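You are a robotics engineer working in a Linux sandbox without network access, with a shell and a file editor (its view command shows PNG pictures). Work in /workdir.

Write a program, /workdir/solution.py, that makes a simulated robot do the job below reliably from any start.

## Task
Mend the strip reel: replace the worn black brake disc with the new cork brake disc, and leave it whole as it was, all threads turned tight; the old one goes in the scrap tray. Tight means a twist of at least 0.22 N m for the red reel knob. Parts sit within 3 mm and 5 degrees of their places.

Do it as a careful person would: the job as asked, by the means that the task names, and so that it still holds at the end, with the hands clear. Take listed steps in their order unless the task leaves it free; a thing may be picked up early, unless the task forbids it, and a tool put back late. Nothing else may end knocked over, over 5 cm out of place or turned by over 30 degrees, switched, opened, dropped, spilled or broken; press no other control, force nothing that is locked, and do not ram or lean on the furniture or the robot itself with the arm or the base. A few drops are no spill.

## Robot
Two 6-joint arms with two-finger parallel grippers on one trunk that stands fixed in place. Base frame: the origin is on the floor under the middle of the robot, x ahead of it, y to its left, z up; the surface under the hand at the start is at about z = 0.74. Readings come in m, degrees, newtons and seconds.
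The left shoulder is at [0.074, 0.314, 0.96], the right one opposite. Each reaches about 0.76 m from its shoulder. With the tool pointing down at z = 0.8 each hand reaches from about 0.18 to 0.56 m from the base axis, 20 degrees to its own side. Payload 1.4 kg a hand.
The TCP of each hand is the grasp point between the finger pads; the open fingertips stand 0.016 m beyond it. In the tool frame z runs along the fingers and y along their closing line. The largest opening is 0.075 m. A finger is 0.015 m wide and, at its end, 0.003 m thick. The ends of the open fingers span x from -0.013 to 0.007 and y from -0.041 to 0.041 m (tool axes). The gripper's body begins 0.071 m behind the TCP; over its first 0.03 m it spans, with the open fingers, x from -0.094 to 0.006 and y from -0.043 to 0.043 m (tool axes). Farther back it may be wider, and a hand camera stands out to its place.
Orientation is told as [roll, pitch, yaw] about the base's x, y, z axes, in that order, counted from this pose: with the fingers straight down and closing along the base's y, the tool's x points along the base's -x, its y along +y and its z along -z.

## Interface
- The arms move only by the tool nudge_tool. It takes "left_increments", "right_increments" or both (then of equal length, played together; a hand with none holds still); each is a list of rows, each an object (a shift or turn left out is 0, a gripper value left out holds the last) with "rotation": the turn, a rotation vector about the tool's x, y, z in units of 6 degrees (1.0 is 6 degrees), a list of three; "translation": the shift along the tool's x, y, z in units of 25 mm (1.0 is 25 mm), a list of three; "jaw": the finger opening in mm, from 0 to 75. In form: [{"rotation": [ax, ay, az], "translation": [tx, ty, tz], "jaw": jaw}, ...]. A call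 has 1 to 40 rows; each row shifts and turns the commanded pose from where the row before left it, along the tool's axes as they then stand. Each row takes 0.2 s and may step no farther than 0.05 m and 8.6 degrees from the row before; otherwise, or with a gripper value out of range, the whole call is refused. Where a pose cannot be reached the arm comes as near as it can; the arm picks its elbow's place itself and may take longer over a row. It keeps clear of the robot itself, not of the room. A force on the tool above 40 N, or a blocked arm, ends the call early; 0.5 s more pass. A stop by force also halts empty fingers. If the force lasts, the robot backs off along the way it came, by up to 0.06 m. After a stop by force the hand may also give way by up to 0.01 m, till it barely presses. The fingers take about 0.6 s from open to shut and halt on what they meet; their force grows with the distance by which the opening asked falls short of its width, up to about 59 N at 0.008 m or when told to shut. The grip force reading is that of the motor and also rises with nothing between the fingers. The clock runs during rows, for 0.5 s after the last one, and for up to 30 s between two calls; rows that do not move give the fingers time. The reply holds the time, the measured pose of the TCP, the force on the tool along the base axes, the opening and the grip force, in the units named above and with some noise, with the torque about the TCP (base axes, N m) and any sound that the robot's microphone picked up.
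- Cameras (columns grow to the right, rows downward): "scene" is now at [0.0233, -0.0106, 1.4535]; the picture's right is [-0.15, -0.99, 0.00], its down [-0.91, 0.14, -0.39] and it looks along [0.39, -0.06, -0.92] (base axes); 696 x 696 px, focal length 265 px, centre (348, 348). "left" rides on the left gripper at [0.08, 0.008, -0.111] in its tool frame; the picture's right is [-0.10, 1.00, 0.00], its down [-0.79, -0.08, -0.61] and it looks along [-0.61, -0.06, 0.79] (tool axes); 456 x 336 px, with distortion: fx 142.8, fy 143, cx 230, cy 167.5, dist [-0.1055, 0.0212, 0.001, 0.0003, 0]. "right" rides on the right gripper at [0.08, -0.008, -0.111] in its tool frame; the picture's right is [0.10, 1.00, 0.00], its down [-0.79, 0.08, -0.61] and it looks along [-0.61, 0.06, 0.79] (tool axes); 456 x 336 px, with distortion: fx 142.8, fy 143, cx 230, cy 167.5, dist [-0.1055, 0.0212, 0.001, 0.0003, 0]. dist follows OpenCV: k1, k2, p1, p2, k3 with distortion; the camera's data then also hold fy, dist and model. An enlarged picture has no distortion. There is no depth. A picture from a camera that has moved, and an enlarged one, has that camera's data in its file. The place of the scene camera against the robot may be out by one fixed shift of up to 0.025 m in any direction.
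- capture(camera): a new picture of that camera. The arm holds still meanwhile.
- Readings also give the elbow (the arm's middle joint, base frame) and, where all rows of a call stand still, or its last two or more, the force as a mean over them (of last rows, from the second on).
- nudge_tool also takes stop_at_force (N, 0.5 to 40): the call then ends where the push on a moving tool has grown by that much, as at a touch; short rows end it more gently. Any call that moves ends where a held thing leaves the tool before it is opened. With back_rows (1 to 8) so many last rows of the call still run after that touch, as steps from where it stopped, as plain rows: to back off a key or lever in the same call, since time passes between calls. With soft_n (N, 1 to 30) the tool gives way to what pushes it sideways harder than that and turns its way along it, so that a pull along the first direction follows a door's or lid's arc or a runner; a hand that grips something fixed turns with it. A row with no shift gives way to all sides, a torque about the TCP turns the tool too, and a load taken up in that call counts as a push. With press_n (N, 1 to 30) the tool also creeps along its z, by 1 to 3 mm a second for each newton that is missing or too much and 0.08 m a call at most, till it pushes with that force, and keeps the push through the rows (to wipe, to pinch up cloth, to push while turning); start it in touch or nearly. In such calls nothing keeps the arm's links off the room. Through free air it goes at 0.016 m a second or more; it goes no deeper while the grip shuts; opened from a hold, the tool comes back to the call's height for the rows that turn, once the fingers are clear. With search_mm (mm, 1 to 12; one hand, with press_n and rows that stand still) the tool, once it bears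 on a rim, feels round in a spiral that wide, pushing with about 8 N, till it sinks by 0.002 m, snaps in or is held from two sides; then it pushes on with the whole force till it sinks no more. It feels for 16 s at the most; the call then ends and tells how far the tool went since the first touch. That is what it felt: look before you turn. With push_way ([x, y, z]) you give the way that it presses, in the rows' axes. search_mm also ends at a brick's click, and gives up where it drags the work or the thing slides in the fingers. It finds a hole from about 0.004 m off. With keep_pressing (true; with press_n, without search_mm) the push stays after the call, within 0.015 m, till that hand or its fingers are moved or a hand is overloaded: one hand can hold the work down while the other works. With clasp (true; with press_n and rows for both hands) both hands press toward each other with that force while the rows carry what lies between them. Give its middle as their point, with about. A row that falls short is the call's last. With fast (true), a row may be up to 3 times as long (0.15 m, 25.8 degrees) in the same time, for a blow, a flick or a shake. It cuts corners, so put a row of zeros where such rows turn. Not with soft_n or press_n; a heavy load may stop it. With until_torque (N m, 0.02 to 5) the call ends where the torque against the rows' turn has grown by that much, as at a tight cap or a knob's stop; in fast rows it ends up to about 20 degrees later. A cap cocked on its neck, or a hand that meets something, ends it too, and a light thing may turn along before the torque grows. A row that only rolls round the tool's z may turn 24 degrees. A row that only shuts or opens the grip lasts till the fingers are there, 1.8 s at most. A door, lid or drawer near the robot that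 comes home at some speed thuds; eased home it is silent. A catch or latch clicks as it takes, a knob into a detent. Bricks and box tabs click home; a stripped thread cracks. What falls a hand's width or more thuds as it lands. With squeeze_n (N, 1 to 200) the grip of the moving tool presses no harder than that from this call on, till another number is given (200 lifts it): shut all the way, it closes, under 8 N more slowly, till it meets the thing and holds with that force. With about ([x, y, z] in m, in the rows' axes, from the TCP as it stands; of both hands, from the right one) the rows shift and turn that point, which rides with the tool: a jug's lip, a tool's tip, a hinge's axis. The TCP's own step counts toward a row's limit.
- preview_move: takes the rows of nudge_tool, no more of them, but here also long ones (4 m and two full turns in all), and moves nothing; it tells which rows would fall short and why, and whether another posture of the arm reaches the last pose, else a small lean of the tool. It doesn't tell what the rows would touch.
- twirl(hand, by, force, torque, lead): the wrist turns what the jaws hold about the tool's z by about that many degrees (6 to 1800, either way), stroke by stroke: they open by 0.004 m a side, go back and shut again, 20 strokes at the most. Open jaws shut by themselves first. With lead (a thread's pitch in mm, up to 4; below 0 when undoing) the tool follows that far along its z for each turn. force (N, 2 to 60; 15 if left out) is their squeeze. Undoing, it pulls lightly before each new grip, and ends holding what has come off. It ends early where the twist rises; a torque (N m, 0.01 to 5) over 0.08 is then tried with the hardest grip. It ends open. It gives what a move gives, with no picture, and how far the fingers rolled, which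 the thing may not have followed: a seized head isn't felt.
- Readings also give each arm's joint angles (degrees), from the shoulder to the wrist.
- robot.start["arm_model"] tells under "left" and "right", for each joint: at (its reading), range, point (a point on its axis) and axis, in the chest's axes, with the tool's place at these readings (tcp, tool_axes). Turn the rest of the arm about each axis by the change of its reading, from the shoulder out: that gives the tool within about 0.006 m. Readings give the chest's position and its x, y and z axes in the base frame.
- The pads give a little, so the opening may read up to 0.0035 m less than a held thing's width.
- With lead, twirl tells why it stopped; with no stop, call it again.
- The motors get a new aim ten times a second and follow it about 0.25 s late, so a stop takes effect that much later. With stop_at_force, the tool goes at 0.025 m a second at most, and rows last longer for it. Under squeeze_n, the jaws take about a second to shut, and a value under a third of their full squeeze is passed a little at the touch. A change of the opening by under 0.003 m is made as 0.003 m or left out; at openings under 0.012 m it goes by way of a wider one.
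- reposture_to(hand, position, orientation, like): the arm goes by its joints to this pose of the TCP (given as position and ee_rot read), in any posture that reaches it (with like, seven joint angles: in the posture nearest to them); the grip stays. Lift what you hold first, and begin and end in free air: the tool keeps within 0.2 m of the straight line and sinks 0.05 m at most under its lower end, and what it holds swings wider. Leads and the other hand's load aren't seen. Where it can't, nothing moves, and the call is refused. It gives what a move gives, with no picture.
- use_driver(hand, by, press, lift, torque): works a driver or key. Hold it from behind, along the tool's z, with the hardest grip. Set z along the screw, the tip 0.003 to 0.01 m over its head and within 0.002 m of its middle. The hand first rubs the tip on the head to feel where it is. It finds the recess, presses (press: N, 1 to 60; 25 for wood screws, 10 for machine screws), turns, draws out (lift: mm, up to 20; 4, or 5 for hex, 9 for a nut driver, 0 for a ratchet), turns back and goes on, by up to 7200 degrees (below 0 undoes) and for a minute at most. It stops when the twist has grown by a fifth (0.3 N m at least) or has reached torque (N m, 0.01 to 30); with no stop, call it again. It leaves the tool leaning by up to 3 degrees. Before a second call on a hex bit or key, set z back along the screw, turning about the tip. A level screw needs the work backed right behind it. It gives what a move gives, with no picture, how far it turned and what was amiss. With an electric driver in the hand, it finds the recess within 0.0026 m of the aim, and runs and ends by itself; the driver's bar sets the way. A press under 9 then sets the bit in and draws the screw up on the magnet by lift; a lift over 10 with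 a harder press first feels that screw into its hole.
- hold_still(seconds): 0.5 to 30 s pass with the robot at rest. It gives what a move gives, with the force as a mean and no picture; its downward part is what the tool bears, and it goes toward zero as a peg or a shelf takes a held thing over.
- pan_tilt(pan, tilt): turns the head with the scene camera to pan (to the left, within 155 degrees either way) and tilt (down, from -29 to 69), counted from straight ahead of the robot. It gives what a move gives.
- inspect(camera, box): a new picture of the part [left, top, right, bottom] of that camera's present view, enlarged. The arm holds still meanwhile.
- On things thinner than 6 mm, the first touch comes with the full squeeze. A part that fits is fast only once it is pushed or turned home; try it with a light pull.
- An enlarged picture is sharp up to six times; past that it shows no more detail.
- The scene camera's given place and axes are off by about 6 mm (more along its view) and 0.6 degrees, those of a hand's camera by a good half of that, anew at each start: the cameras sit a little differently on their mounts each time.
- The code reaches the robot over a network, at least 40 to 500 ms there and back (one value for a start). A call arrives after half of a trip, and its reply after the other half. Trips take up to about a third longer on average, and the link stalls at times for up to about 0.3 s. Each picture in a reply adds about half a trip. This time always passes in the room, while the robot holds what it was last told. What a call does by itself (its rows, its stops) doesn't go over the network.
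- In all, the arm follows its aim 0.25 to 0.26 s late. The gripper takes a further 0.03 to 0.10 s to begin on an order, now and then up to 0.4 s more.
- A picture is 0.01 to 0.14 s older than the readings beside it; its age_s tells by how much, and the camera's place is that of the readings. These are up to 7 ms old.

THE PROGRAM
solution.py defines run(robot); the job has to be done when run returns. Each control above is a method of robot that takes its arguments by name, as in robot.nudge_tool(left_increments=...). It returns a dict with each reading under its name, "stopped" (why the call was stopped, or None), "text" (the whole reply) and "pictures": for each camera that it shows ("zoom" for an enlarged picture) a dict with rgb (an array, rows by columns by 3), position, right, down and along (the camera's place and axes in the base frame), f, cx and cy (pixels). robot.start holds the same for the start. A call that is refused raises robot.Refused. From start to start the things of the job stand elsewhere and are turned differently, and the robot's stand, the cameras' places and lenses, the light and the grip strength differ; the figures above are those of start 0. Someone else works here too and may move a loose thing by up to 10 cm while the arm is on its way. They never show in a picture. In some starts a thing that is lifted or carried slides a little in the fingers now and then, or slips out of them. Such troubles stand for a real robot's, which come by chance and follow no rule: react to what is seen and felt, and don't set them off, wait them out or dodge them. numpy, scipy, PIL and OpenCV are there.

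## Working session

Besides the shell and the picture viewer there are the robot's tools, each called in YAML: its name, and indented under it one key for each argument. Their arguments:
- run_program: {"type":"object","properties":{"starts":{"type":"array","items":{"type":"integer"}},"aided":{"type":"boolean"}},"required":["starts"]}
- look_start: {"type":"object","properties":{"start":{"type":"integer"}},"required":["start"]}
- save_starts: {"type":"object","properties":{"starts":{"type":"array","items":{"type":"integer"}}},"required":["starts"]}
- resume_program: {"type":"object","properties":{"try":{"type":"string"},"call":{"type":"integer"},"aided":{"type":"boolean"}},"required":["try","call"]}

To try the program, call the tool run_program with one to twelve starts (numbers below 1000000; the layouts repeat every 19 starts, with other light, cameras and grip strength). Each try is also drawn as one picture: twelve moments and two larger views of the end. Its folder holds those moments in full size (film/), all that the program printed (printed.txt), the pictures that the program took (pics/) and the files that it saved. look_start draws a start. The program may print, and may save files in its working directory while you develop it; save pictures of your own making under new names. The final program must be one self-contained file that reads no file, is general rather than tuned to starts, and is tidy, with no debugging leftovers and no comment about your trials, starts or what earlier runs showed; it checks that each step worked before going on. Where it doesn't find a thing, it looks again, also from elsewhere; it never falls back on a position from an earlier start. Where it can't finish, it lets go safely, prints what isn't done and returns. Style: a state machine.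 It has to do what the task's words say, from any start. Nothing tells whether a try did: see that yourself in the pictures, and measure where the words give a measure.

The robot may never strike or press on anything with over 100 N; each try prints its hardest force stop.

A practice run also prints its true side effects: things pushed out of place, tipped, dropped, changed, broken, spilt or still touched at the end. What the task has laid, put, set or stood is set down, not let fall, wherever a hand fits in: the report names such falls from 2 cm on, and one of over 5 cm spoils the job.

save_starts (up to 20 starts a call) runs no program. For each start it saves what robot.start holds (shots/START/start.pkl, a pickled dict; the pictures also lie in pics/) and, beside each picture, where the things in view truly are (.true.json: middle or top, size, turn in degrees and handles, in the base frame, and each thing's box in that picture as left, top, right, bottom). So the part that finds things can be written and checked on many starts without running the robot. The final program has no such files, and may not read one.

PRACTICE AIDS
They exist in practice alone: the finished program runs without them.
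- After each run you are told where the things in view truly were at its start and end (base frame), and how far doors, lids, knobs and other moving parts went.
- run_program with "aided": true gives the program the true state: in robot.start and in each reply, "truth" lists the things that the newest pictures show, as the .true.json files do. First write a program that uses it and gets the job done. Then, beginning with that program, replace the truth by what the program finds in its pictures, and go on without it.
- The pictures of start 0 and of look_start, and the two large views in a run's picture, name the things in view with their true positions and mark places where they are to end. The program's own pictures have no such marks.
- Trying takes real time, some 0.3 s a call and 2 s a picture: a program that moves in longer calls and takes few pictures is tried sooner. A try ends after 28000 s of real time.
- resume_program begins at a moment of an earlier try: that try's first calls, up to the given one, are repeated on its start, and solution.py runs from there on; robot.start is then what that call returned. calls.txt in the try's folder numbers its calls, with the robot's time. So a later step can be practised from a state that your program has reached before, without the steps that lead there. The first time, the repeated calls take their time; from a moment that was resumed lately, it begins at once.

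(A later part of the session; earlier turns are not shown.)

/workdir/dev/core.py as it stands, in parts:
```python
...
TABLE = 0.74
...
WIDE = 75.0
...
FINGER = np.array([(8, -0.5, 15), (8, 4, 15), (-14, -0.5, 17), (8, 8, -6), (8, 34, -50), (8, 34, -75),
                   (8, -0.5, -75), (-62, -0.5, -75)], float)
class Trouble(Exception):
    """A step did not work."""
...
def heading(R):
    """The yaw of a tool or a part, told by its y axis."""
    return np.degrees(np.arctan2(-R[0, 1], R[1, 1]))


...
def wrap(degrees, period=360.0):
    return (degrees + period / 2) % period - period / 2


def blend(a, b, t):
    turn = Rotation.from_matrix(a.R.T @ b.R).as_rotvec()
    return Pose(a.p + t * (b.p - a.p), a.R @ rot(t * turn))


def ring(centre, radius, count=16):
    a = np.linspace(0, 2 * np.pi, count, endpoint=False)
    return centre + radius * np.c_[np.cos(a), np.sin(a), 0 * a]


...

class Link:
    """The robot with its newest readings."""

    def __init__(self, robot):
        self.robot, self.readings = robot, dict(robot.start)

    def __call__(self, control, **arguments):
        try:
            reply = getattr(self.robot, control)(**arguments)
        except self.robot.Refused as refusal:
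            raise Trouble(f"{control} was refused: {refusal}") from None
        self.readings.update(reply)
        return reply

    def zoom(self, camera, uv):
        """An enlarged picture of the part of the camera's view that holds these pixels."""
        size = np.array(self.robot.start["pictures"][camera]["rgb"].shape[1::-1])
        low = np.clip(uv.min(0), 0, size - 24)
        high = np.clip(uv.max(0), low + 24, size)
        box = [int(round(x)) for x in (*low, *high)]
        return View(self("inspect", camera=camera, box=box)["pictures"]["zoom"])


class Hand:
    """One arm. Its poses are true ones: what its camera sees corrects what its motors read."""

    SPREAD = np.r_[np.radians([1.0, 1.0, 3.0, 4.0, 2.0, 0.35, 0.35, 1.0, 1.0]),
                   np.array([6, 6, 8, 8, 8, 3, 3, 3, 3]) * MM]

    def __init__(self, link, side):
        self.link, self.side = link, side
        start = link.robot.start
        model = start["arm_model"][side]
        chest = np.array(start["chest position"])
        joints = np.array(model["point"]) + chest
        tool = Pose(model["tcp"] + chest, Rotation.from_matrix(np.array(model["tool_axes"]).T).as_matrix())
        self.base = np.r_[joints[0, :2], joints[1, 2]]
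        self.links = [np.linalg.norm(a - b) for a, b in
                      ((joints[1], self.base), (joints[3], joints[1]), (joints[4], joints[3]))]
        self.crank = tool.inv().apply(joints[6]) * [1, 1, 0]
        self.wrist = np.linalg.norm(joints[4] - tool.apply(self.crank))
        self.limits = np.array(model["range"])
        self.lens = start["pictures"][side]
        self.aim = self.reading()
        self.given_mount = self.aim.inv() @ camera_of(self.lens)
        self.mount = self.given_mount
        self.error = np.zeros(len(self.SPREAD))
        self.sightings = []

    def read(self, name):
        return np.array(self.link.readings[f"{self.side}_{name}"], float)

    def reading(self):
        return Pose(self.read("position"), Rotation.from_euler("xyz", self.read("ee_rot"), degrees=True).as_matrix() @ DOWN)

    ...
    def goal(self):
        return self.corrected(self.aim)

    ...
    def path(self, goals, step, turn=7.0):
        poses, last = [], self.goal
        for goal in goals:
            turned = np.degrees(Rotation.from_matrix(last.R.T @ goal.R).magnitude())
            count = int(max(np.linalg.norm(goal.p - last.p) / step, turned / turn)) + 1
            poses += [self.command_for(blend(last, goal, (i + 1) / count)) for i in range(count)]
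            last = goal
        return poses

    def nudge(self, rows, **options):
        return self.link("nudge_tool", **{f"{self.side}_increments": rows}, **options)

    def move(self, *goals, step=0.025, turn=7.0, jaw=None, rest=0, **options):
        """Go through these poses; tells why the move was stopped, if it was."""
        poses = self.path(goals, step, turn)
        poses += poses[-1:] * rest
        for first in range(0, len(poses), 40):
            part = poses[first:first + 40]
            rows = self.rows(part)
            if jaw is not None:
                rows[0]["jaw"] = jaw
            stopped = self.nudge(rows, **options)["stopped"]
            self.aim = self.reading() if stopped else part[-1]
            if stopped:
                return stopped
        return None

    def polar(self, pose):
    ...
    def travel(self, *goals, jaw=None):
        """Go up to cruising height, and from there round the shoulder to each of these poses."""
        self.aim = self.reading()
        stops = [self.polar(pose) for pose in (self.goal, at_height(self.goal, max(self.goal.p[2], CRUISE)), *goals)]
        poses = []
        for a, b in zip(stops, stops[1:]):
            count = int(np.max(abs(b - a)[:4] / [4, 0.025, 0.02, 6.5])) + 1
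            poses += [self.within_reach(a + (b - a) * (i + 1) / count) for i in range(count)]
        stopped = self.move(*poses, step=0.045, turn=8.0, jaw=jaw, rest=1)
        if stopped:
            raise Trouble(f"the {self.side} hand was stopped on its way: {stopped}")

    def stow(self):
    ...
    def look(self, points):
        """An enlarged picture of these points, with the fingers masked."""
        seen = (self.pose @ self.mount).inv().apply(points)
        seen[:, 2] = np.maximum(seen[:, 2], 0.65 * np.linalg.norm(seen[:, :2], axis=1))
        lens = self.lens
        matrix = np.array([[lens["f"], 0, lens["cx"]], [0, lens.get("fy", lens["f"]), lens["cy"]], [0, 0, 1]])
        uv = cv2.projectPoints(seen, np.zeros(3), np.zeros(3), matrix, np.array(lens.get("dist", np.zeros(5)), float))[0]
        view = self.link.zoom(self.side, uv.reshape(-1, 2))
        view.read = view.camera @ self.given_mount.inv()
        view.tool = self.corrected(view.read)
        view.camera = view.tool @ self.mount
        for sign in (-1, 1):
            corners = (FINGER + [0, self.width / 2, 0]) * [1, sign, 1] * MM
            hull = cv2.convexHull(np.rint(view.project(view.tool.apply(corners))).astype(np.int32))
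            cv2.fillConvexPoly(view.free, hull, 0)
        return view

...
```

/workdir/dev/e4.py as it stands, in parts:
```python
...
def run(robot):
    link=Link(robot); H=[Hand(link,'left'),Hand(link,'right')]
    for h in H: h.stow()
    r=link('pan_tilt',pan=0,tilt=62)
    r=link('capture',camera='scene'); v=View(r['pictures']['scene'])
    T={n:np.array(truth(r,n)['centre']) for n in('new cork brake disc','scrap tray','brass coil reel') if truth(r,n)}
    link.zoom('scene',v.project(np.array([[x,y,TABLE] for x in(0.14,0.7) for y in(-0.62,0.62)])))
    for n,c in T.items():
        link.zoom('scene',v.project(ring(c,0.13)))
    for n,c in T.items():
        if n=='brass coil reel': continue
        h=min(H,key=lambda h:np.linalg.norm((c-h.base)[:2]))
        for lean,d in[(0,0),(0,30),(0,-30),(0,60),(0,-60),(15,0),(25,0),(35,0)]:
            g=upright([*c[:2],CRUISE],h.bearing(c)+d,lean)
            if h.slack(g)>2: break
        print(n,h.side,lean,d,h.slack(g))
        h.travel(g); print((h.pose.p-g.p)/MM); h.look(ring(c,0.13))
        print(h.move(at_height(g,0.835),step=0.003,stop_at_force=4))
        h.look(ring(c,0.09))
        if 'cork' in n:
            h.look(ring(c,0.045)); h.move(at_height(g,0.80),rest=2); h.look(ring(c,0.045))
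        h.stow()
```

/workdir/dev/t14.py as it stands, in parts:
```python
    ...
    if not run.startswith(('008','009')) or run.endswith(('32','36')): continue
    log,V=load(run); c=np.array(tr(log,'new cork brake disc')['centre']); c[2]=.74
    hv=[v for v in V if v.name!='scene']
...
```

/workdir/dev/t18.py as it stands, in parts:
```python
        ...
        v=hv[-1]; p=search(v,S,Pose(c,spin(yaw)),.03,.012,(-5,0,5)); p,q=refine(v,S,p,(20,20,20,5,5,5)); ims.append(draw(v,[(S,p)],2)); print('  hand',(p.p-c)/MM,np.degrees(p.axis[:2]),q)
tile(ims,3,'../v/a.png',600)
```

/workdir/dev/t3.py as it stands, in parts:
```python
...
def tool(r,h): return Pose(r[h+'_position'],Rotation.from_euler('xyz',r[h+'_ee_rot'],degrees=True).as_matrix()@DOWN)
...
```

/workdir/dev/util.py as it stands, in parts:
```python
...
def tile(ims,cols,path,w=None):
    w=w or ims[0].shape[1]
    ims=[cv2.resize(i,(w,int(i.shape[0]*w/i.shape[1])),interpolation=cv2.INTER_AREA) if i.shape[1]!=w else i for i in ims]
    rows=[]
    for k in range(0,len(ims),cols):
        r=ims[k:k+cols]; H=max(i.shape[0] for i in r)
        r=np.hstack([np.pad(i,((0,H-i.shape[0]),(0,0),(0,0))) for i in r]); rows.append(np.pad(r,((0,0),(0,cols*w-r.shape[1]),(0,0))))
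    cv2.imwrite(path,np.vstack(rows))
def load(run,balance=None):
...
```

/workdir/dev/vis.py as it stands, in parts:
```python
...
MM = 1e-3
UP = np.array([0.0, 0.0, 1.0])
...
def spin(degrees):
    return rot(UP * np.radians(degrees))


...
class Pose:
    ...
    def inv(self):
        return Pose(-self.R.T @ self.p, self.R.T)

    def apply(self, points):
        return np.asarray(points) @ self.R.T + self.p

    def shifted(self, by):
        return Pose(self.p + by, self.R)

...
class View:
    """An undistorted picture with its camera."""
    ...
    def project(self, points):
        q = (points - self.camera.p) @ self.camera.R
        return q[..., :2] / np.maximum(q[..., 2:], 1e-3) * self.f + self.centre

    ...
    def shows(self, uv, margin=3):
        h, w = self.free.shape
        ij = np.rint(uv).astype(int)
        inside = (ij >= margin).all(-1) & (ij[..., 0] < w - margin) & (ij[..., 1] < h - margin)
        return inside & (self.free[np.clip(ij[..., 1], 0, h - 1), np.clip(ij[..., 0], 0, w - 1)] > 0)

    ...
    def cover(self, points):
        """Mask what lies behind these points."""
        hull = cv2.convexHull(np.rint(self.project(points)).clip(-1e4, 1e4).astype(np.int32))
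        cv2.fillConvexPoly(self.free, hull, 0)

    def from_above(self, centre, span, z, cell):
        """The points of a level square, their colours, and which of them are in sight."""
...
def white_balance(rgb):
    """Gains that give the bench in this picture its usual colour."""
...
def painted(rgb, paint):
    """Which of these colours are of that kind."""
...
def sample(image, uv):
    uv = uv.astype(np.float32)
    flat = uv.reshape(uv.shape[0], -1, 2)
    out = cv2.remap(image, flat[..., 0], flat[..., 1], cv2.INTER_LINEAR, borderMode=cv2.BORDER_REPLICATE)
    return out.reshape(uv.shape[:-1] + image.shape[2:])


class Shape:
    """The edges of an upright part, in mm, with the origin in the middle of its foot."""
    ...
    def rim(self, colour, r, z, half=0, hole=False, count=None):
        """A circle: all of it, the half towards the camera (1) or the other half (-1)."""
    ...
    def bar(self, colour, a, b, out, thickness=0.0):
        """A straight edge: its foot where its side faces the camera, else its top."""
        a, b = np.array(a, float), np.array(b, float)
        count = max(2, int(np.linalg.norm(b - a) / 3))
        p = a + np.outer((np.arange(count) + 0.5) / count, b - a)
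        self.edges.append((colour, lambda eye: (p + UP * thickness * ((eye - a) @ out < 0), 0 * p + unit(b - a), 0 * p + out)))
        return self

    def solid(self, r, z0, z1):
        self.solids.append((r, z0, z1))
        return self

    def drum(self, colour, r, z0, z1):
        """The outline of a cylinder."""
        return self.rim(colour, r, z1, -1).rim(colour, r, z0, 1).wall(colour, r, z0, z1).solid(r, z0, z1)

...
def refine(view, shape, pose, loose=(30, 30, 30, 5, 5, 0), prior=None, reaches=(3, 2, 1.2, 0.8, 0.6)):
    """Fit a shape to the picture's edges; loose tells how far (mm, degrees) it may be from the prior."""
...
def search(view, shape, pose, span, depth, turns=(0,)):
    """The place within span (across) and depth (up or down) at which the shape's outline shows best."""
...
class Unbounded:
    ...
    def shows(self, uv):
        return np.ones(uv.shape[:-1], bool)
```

View /workdir/v/a.png

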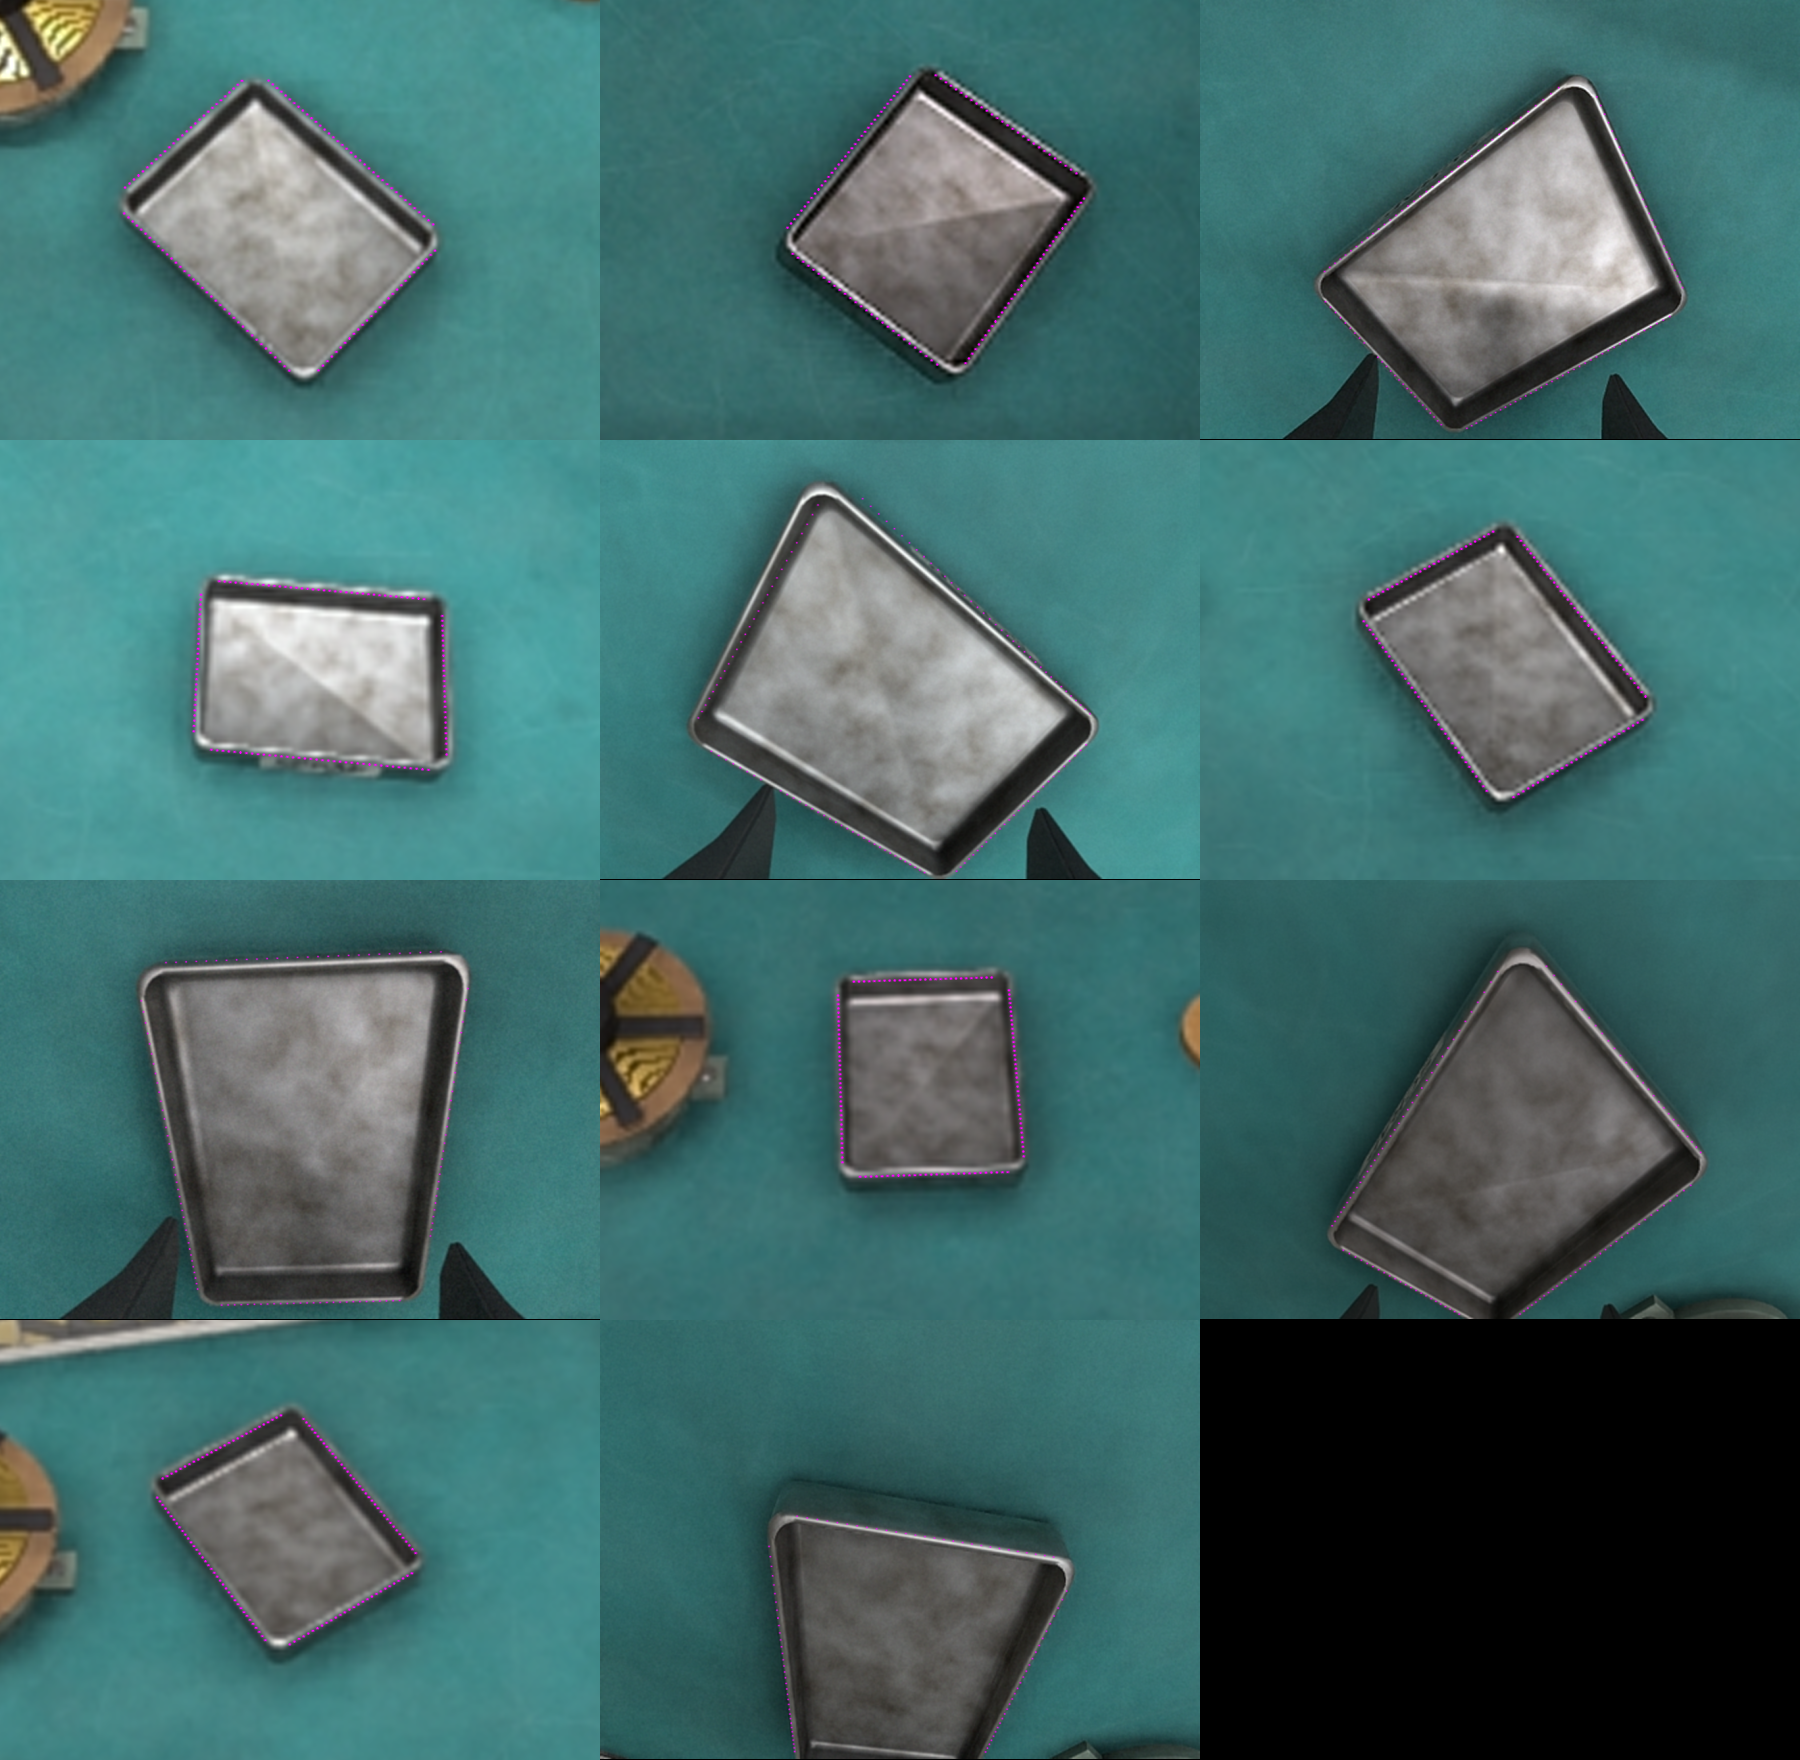

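```bash
cd /workdir/dev; cat > shapes.py <<'EOF'
from core import *
#---

def disc_shape(outline, face):
    return (Shape().rim(outline, 27, 10.4, -1).rim(outline, 27, 0.8, 1).rim(face, 27, 10.7, 1)
            .rim(face, 6.75, 9.8, hole=True))


def flange_shape():
    return Shape().rim("warm", 70, 2.3, -1).rim("warm", 70, 0.4, 1)


def keeper_shape():
    shape = Shape().rim("black", 23, 22.8, -1).rim("black", 23, 3.2, 1).solid(23, 0, 22.8)
    for k in range(6):
        turn = spin(60 * k)
        for a, b, out in (((27, 6.6), (67, 6.6), (0, 1)), ((27, -6.6), (67, -6.6), (0, -1)), ((68, -5), (68, 5), (1, 0))):
            shape.bar("black", turn @ (*a, 0), turn @ (*b, 0), turn @ (*out, 0), 3.2)
    return shape


def spring_shape():
    return Shape().drum("yellow", 11.5, 0.4, 19.6).rim("light", 11.5, 19.6, 1).rim("light", 6.8, 19.6, hole=True)


def share(mask, shown, kernel, least):
    """Round each cell, the share of the kernel's cells in sight that the mask holds."""
    kernel = kernel.astype(np.float32) / kernel.sum()
    found, total = (cv2.filter2D(m.astype(np.float32), -1, kernel, borderType=cv2.BORDER_CONSTANT)
                    for m in (mask & shown, shown))
    return found / np.maximum(total, least)


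def square(half, cell):
    steps = np.arange(-int(half / cell), int(half / cell) + 1) * cell
    return np.stack(np.meshgrid(steps, steps, [0.0], indexing="ij"), -1)[:, :, 0]


class Part:
    """A part of the reel: its looks and measures (given in mm), and where it is now.

    It is gripped round its core, with the fingertips clear above its foot; seat is the height of that foot over
    the bench when the part is on the spindle.
    """

    def __init__(self, name, shape, paint, radius, core, height, seat, clear, symmetry=0, shows_tilt=True):
        self.name, self.shape, self.paint, self.symmetry, self.shows_tilt = name, shape, paint, symmetry, shows_tilt
        self.radius, self.core, self.height, self.clear = np.array([radius, core, height, clear]) * MM
        self.seat = TABLE + seat * MM
        self.blob, self.face = (self.radius, 0.005) if paint == "brass" else (self.core, self.height)
        self.opening = min(WIDE, 2 * core + 18)
        self.pose = self.place = None

    def hull(self, pose, margin=0.0):
        return pose.apply(np.r_[ring(0 * UP, self.radius + margin), ring(UP * self.height, self.core + margin)])

    def distance(self, points):
        return np.linalg.norm((points - self.pose.p)[..., :2], axis=-1) - self.radius

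    def fit(self, view, guess, span, depth=0.004, tilt=3.0, shape=None):
        """Its pose in this picture, if it lies within span of the guess."""
        shape = shape or self.shape
        turns = np.arange(0, self.symmetry, 5) - self.symmetry / 2 if self.symmetry else (0,)
        pose = search(view, shape, guess, span, depth, turns)
        loose = (20, 20, 2 * depth / MM, *[tilt * self.shows_tilt] * 2, 5 if self.symmetry else 0)
        pose, matched = refine(view, shape, pose, loose, Pose(guess.p, pose.R))
        uv = view.project(pose.apply(ring(UP * self.face, 0.8 * self.blob, 40)))
        colours = sample(view.rgb, uv[:, None])[view.shows(uv), 0]
        return pose if matched > 0.55 and len(colours) >= 8 and painted(colours, self.paint).mean() > 0.35 else None

    def find(self, view, guess, span, allowed, **options):
        """Its pose, from the patches of its colour and size within span of the guess."""
        cell = max(self.blob / 7, 0.002)
        grid, rgb, shown = view.from_above(guess.p, span + self.radius, guess.p[2] + self.face / 2, cell)
        far = np.linalg.norm(square(self.radius + 0.018, cell), axis=2)
        around = (far > self.radius + 0.006) & (far < self.radius + 0.018)
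        coloured = painted(rgb, self.paint)
        score = share(coloured, shown, far < self.blob, 0.7) - share(coloured, shown, around, 0.5)
        score *= (score > 0.25) * allowed(grid) * (1 + 2 * share(painted(rgb, "bench"), shown, around, 0.5))
        for _ in range(4):
            best = np.unravel_index(score.argmax(), score.shape)
            if score[best] <= 0:
                break
            pose = self.fit(view, Pose([*grid[best][:2], guess.p[2]], guess.R), 0.015, **options)
            if pose:
                return pose
            score[np.linalg.norm(grid - grid[best], axis=2) < self.radius + 0.01] = 0
        return None


class Tray:
    name, height, floor, radius = "scrap tray", 0.025, TABLE + 0.004, 0.082
    HALF = np.array([0.065, 0.05])

    def __init__(self):
        self.pose, self.place = None, "bench"

    def hull(self, pose, margin=0.0):
        x, y = self.HALF + margin
        return pose.apply([(i, j, z) for i in (-x, x) for j in (-y, y) for z in (0, self.height)])

    def distance(self, points, pose=None):
        """How far these points lie outside its rim; negative inside."""
        over = abs((pose or self.pose).inv().apply(points)[..., :2]) - self.HALF
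        return np.linalg.norm(np.maximum(over, 0), axis=-1) + np.minimum(over.max(-1), 0)

    def find(self, view, guess, span, allowed, **_):
        cell = 0.002 if span < 0.2 else 0.004
        grid, rgb, shown = view.from_above(guess.p, span + self.radius, TABLE + self.height, cell)
        grey, filled = painted(rgb, "grey"), ~painted(rgb, "bench")
        middle = share(grey, shown, np.linalg.norm(square(0.035, cell), axis=2) < 0.035, 0.2) > 0.6
        best = (0.6, None)
        for yaw in range(0, 180, 4):
            out = self.distance(square(0.1, cell), Pose(0 * UP, spin(yaw)))
            score = share(filled, shown, (out < 0) & (out > -0.012), 0.5) - share(grey, shown, (out > 0) & (out < 0.012), 0.4)
            score *= middle * allowed(grid)
            if score.max() > best[0]:
                best = (score.max(), Pose([*grid.reshape(-1, 3)[score.argmax(), :2], TABLE], spin(yaw)))
        return best[1]


class Bench:
    """What the head camera tells of the bench around the things of the job."""

    CELL = 0.005

    def __init__(self, view, hulls):
        self.grid, rgb, shown = view.from_above(np.array([0.4, 0.0]), 0.8, TABLE, self.CELL)
        for hull in hulls:
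            view.cover(hull)
        behind = shown & ~view.shows(view.project(self.grid), 1)
        other = cv2.medianBlur((~(painted(rgb, "bench") & shown | behind)).astype(np.uint8), 3)
        tall = cv2.medianBlur((other & ~painted(rgb, "floor") & shown & (self.grid[..., 0] > 0.27)).astype(np.uint8), 7)
        self.maps = {name: cv2.distanceTransform(1 - mask, cv2.DIST_L2, 5) * self.CELL
                     for name, mask in (("other", other), ("tall", tall))}

    def distance(self, kind, points):
        """How far these points lie from what is not bench ("other"), or from what may stand on it ("tall")."""
        cells = np.rint((points - self.grid[0, 0])[..., :2] / self.CELL).astype(int).clip(0, len(self.grid) - 1)
        return self.maps[kind][cells[..., 0], cells[..., 1]]
EOF
python3 - <<'EOF'
s=open('core.py').read()
a=s.index('class Link:'); b=s.index('class Hand:')
s=s[:a]+'''class Link:
    """The robot with its newest readings."""

    def __init__(self, robot):
        self.robot, self.readings = robot, dict(robot.start)
        self.gains = {name: white_balance(picture["rgb"]) for name, picture in robot.start["pictures"].items()}

    def __call__(self, control, **arguments):
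        try:
            reply = getattr(self.robot, control)(**arguments)
        except self.robot.Refused as refusal:
            raise Trouble(f"{control} was refused: {refusal}") from None
        self.readings.update(reply)
        return reply

    def zoom(self, camera, uv):
        """An enlarged picture of the part of the camera's view that holds these pixels."""
        size = np.array(self.robot.start["pictures"][camera]["rgb"].shape[1::-1])
        low = np.clip(uv.min(0), 0, size - 24)
        high = np.clip(uv.max(0), low + 24, size)
        box = [int(round(x)) for x in (*low, *high)]
        return View(self("inspect", camera=camera, box=box)["pictures"]["zoom"], self.gains[camera])


'''+s[b:]
s=s.replace('''        self.sightings = []

''','''        self.sightings = []
        self.ready = False
        self.held = self.grip = None

''',1)
s=s.replace('''            stopped = self.nudge(rows, **options)["stopped"]
            self.aim = self.reading() if stopped else part[-1]
            if stopped:
                return stopped
        return None
''','''            reply = self.nudge(rows, **options)
            short = any(name.startswith(f"{self.side} hand out of reach") for name in reply)
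            self.aim = self.reading() if reply["stopped"] or short else part[-1]
            if reply["stopped"]:
                return reply["stopped"]
            if short and np.linalg.norm(self.aim.p - part[-1].p) > 0.008:
                return "out of reach"
        return None

    def go(self, *goals, **options):
        """A move on which nothing should be met."""
        stopped = self.move(*goals, **options)
        if stopped:
            raise Trouble(f"the {self.side} hand was stopped on its way: {stopped}")

    def settle(self, goal, within=0.0006):
        """Bring the free hand right to this pose, against sag and friction."""
        for _ in range(4):
            self.aim = self.reading()
            if np.linalg.norm(self.pose.p - goal.p) < within and between(self.pose.R, goal.R) < 0.7:
                return
            self.go(goal, step=0.015, rest=1)

    def lower(self, goal, force, step=0.003):
        """Go slowly toward this pose; tells whether something was met on the way."""
        return self.move(goal, step=step, stop_at_force=force, rest=1) is not None
''')
s=s.replace('''        stopped = self.move(*poses, step=0.045, turn=8.0, jaw=jaw, rest=1)
        if stopped:
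            raise Trouble(f"the {self.side} hand was stopped on its way: {stopped}")
''','''        self.go(*poses, step=0.045, turn=8.0, jaw=jaw, rest=1)
''')
s=s.replace('''            turned = np.degrees(Rotation.from_matrix(last.R.T @ goal.R).magnitude())
            count = int(max(np.linalg.norm(goal.p - last.p) / step, turned / turn)) + 1
''','''            count = int(max(np.linalg.norm(goal.p - last.p) / step, between(last.R, goal.R) / turn)) + 1
''')
s=s.replace('''def blend(a, b, t):''','''def between(a, b):
    """The angle between two orientations."""
    return np.degrees(Rotation.from_matrix(a.T @ b).magnitude())


def blend(a, b, t):''')
s=s.replace('''            corners = (FINGER + [0, self.width / 2, 0]) * [1, sign, 1] * MM
            hull = cv2.convexHull(np.rint(view.project(view.tool.apply(corners))).astype(np.int32))
            cv2.fillConvexPoly(view.free, hull, 0)
''','''            view.cover(view.tool.apply((FINGER + [0, self.width / 2, 0]) * [1, sign, 1] * MM))
''')
open('core.py','w').write(s)
EOF
cat > t17.py <<'EOF'
from util import *
from shapes import *
import os,time
def tr(log,name):
    t=[t for c,a,r in log for t in r.get('truth',[]) if t['name']==name][0]; return np.array(t.get('centre',t.get('top'))),t['yaw']
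cork=Part('new cork brake disc',disc_shape('warm','light'),'tan',27,27,11,36,2)
tray=Tray()
reel=Part('brass coil reel',flange_shape().solid(19,51,71).solid(23,8,31),'brass',70,15,25,47,10)
ims=[]
for run in sorted(os.listdir('../runs')):
    if not run.startswith(('008','009')): continue
    log,V=load(run); v=V[0]; line=run; t0=time.time()
    for th,z in((reel,.787),(cork,.74),(tray,.74)):
        c,yaw=tr(log,th.name); line+=' | '
        p=th.pose=th.find(v,Pose([.4,0,z]),.5,lambda g:g[...,0]>0.15,depth=.02,tilt=.5)
        line+='%s'%((p.p-[*c[:2],z])/MM).round(0) if p else 'NONE'
    line+=' yaw %.0f'%wrap(heading(p.R)-yaw,180)
    hv=[v for v in V if v.name!='scene']
    for h in hv[4:]:
        p=tray.find(h,Pose([*c[:2],.74]),.1,lambda g:True); line+=' hand %s %.0f'%(((p.p-c)/MM).round(0)[:2],wrap(heading(p.R)-yaw,180)) if p else ' NONE'
    print(line,'%.1fs'%(time.time()-t0))
    B=Bench(v,[reel.hull(reel.pose,.012),reel.hull(reel.pose.shifted(-.047*UP),.02),ring(reel.pose.p+UP*.071,.03),cork.hull(cork.pose,.008),tray.hull(tray.pose,.015)])
    im=np.dstack([B.maps['tall']>.095,B.maps['other']>.06,B.maps['other']>0]).astype(np.uint8)[::-1,::-1][80:240]*200; ims.append(im)
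tile(ims,5,'../v/a.png')
EOF
python3 t17.py
```

```text
008_start19 | [  1. -14.  -9.] | [  3. -14. -13.] | [ -5. -13.   0.] yaw -1 1.4s
008_start20 | [-4. 12. -8.] | [ -4.  13. -10.] | [-9. 12.  0.] yaw -2 1.3s
008_start21 | [ 8. -8. -7.] | [  7. -10. -14.] | [ 1. -7.  0.] yaw -2 1.3s
008_start22 | [  2. -12.  -5.] | [  2. -12. -11.] | [ -2. -11.   0.] yaw -2 hand [2. 2.] -6 hand [0. 2.] -2 2.2s
008_start23 | [ -6.  -3. -12.] | [ -5.  -4. -15.] | [-13.  -3.   0.] yaw 1 1.2s
008_start24 | [-14.  -2. -11.] | [-12.  -4. -20.] | [-20.   2.   0.] yaw 0 hand [6. 6.] 0 hand [4. 4.] 0 2.1s
008_start25 | [ -9.  10. -11.] | [-9. 10. -8.] | [-13.   8.   0.] yaw -1 1.2s
008_start26 | [12.  2.  1.] | [15.  1. -1.] | [17.  2.  0.] yaw 3 1.3s
008_start27 | [16.  1. -3.] | [17.  1. -6.] | [12.  2.  0.] yaw 2 1.2s
008_start28 | [18. 13. -8.] | [ 19.  14. -12.] | [14. 13.  0.] yaw -1 1.2s
009_start29 | [ 18. -12. -21.] | [ 17. -13. -13.] | [  5. -11.   0.] yaw -2 hand [-4. -2.] -2 hand [-2. -2.] -2 2.3s
009_start30 | [ -2.   3. -10.] | [ -2.   3. -11.] | [-7.  4.  0.] yaw 1 hand [-8.  0.] 1 hand [-6.  0.] 1 2.2s
009_start31 | [ 16. -11.  -3.] | [ 18. -12.  -6.] | [ 12. -12.   0.] yaw 0 hand [  0. -26.] -4 hand [ -4. -22.] -4 2.1s
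009_start32 | [  9. -11. -20.] | [ 10. -12. -29.] | [-5. -7.  0.] yaw -2 hand [-2. 12.] 2 hand [-6.  8.] 2 2.1s
009_start33 | [ -4.   1. -18.] | [ -7.  -2. -13.] | [-18.   4.   0.] yaw 2 hand [4. 6.] 2 hand [2. 2.] 2 2.1s
009_start34 | [ -6. -10. -18.] | [ -6.  -9. -19.] | [-16.  -5.   0.] yaw 0 hand [-2. -6.] 0 hand [-2. -4.] 0 2.2s
009_start35 | [ 4. 10. -7.] | [  6.  10. -11.] | [-4.  8.  0.] yaw -1 hand [12. 12.] -1 hand [8. 8.] -1 2.2s
009_start36 | [14.  6. -3.] | [16.  6. -9.] | [10.  7.  0.] yaw 0 hand [-8.  0.] 0 hand [-8.  2.] 0 2.2s
009_start37 | [  5. -11.  -6.] | [  5. -10. -10.] | [  1. -10.   0.] yaw 1 hand [-18.  18.] 5 hand [-14.  18.] 5 2.3s
```

View /workdir/v/a.png

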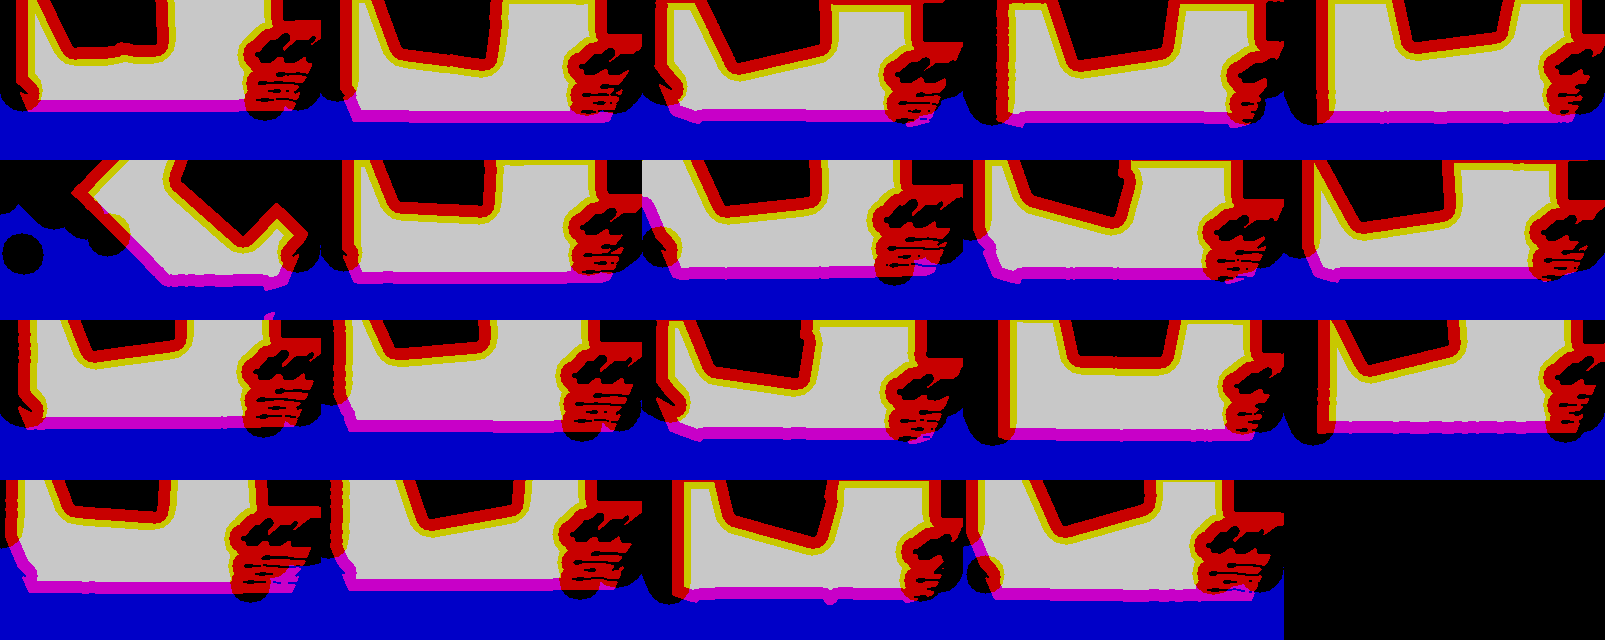

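```bash
cd /workdir; ls; ls dev runs; cat dev/build.py 2>/dev/null || cat build.py
```

```text
dev
pics
runs
shots
solution.py
start0
v
dev:
base0.py
build.py
cal.py
core.py
e1.py
e2.py
e3.py
e4.py
e5.py
kin0.py
mont.py
rec.py
shapes.py
t1.py
t10.py
t11.py
t12.py
t13.py
t14.py
t15.py
t16.py
t17.py
t18.py
t2.py
t3.py
t4.py
t5.py
t6.py
t7.py
t8.py
t9.py
t9b.py
t9c.py
util.py
vis.py

runs:
002_start18
003_start18
004_start12
004_start18
004_start2
004_start7
004_start8
004_start9
005_start18
006_start18
007_start18
008_start19
008_start20
008_start21
008_start22
008_start23
008_start24
008_start25
008_start26
008_start27
008_start28
009_start29
009_start30
009_start31
009_start32
009_start33
009_start34
009_start35
009_start36
009_start37
010_start36
import sys,re
# build.py file... : joins the files into solution.py
out=[]
for f in sys.argv[1:]:
    s=open('/workdir/dev/'+f).read()
    if '#---\n' in s: s=s.split('#---\n',1)[1]
    out.append(s.rstrip('\n')+'\n')
open('/workdir/solution.py','w').write('\n'.join(out))
```

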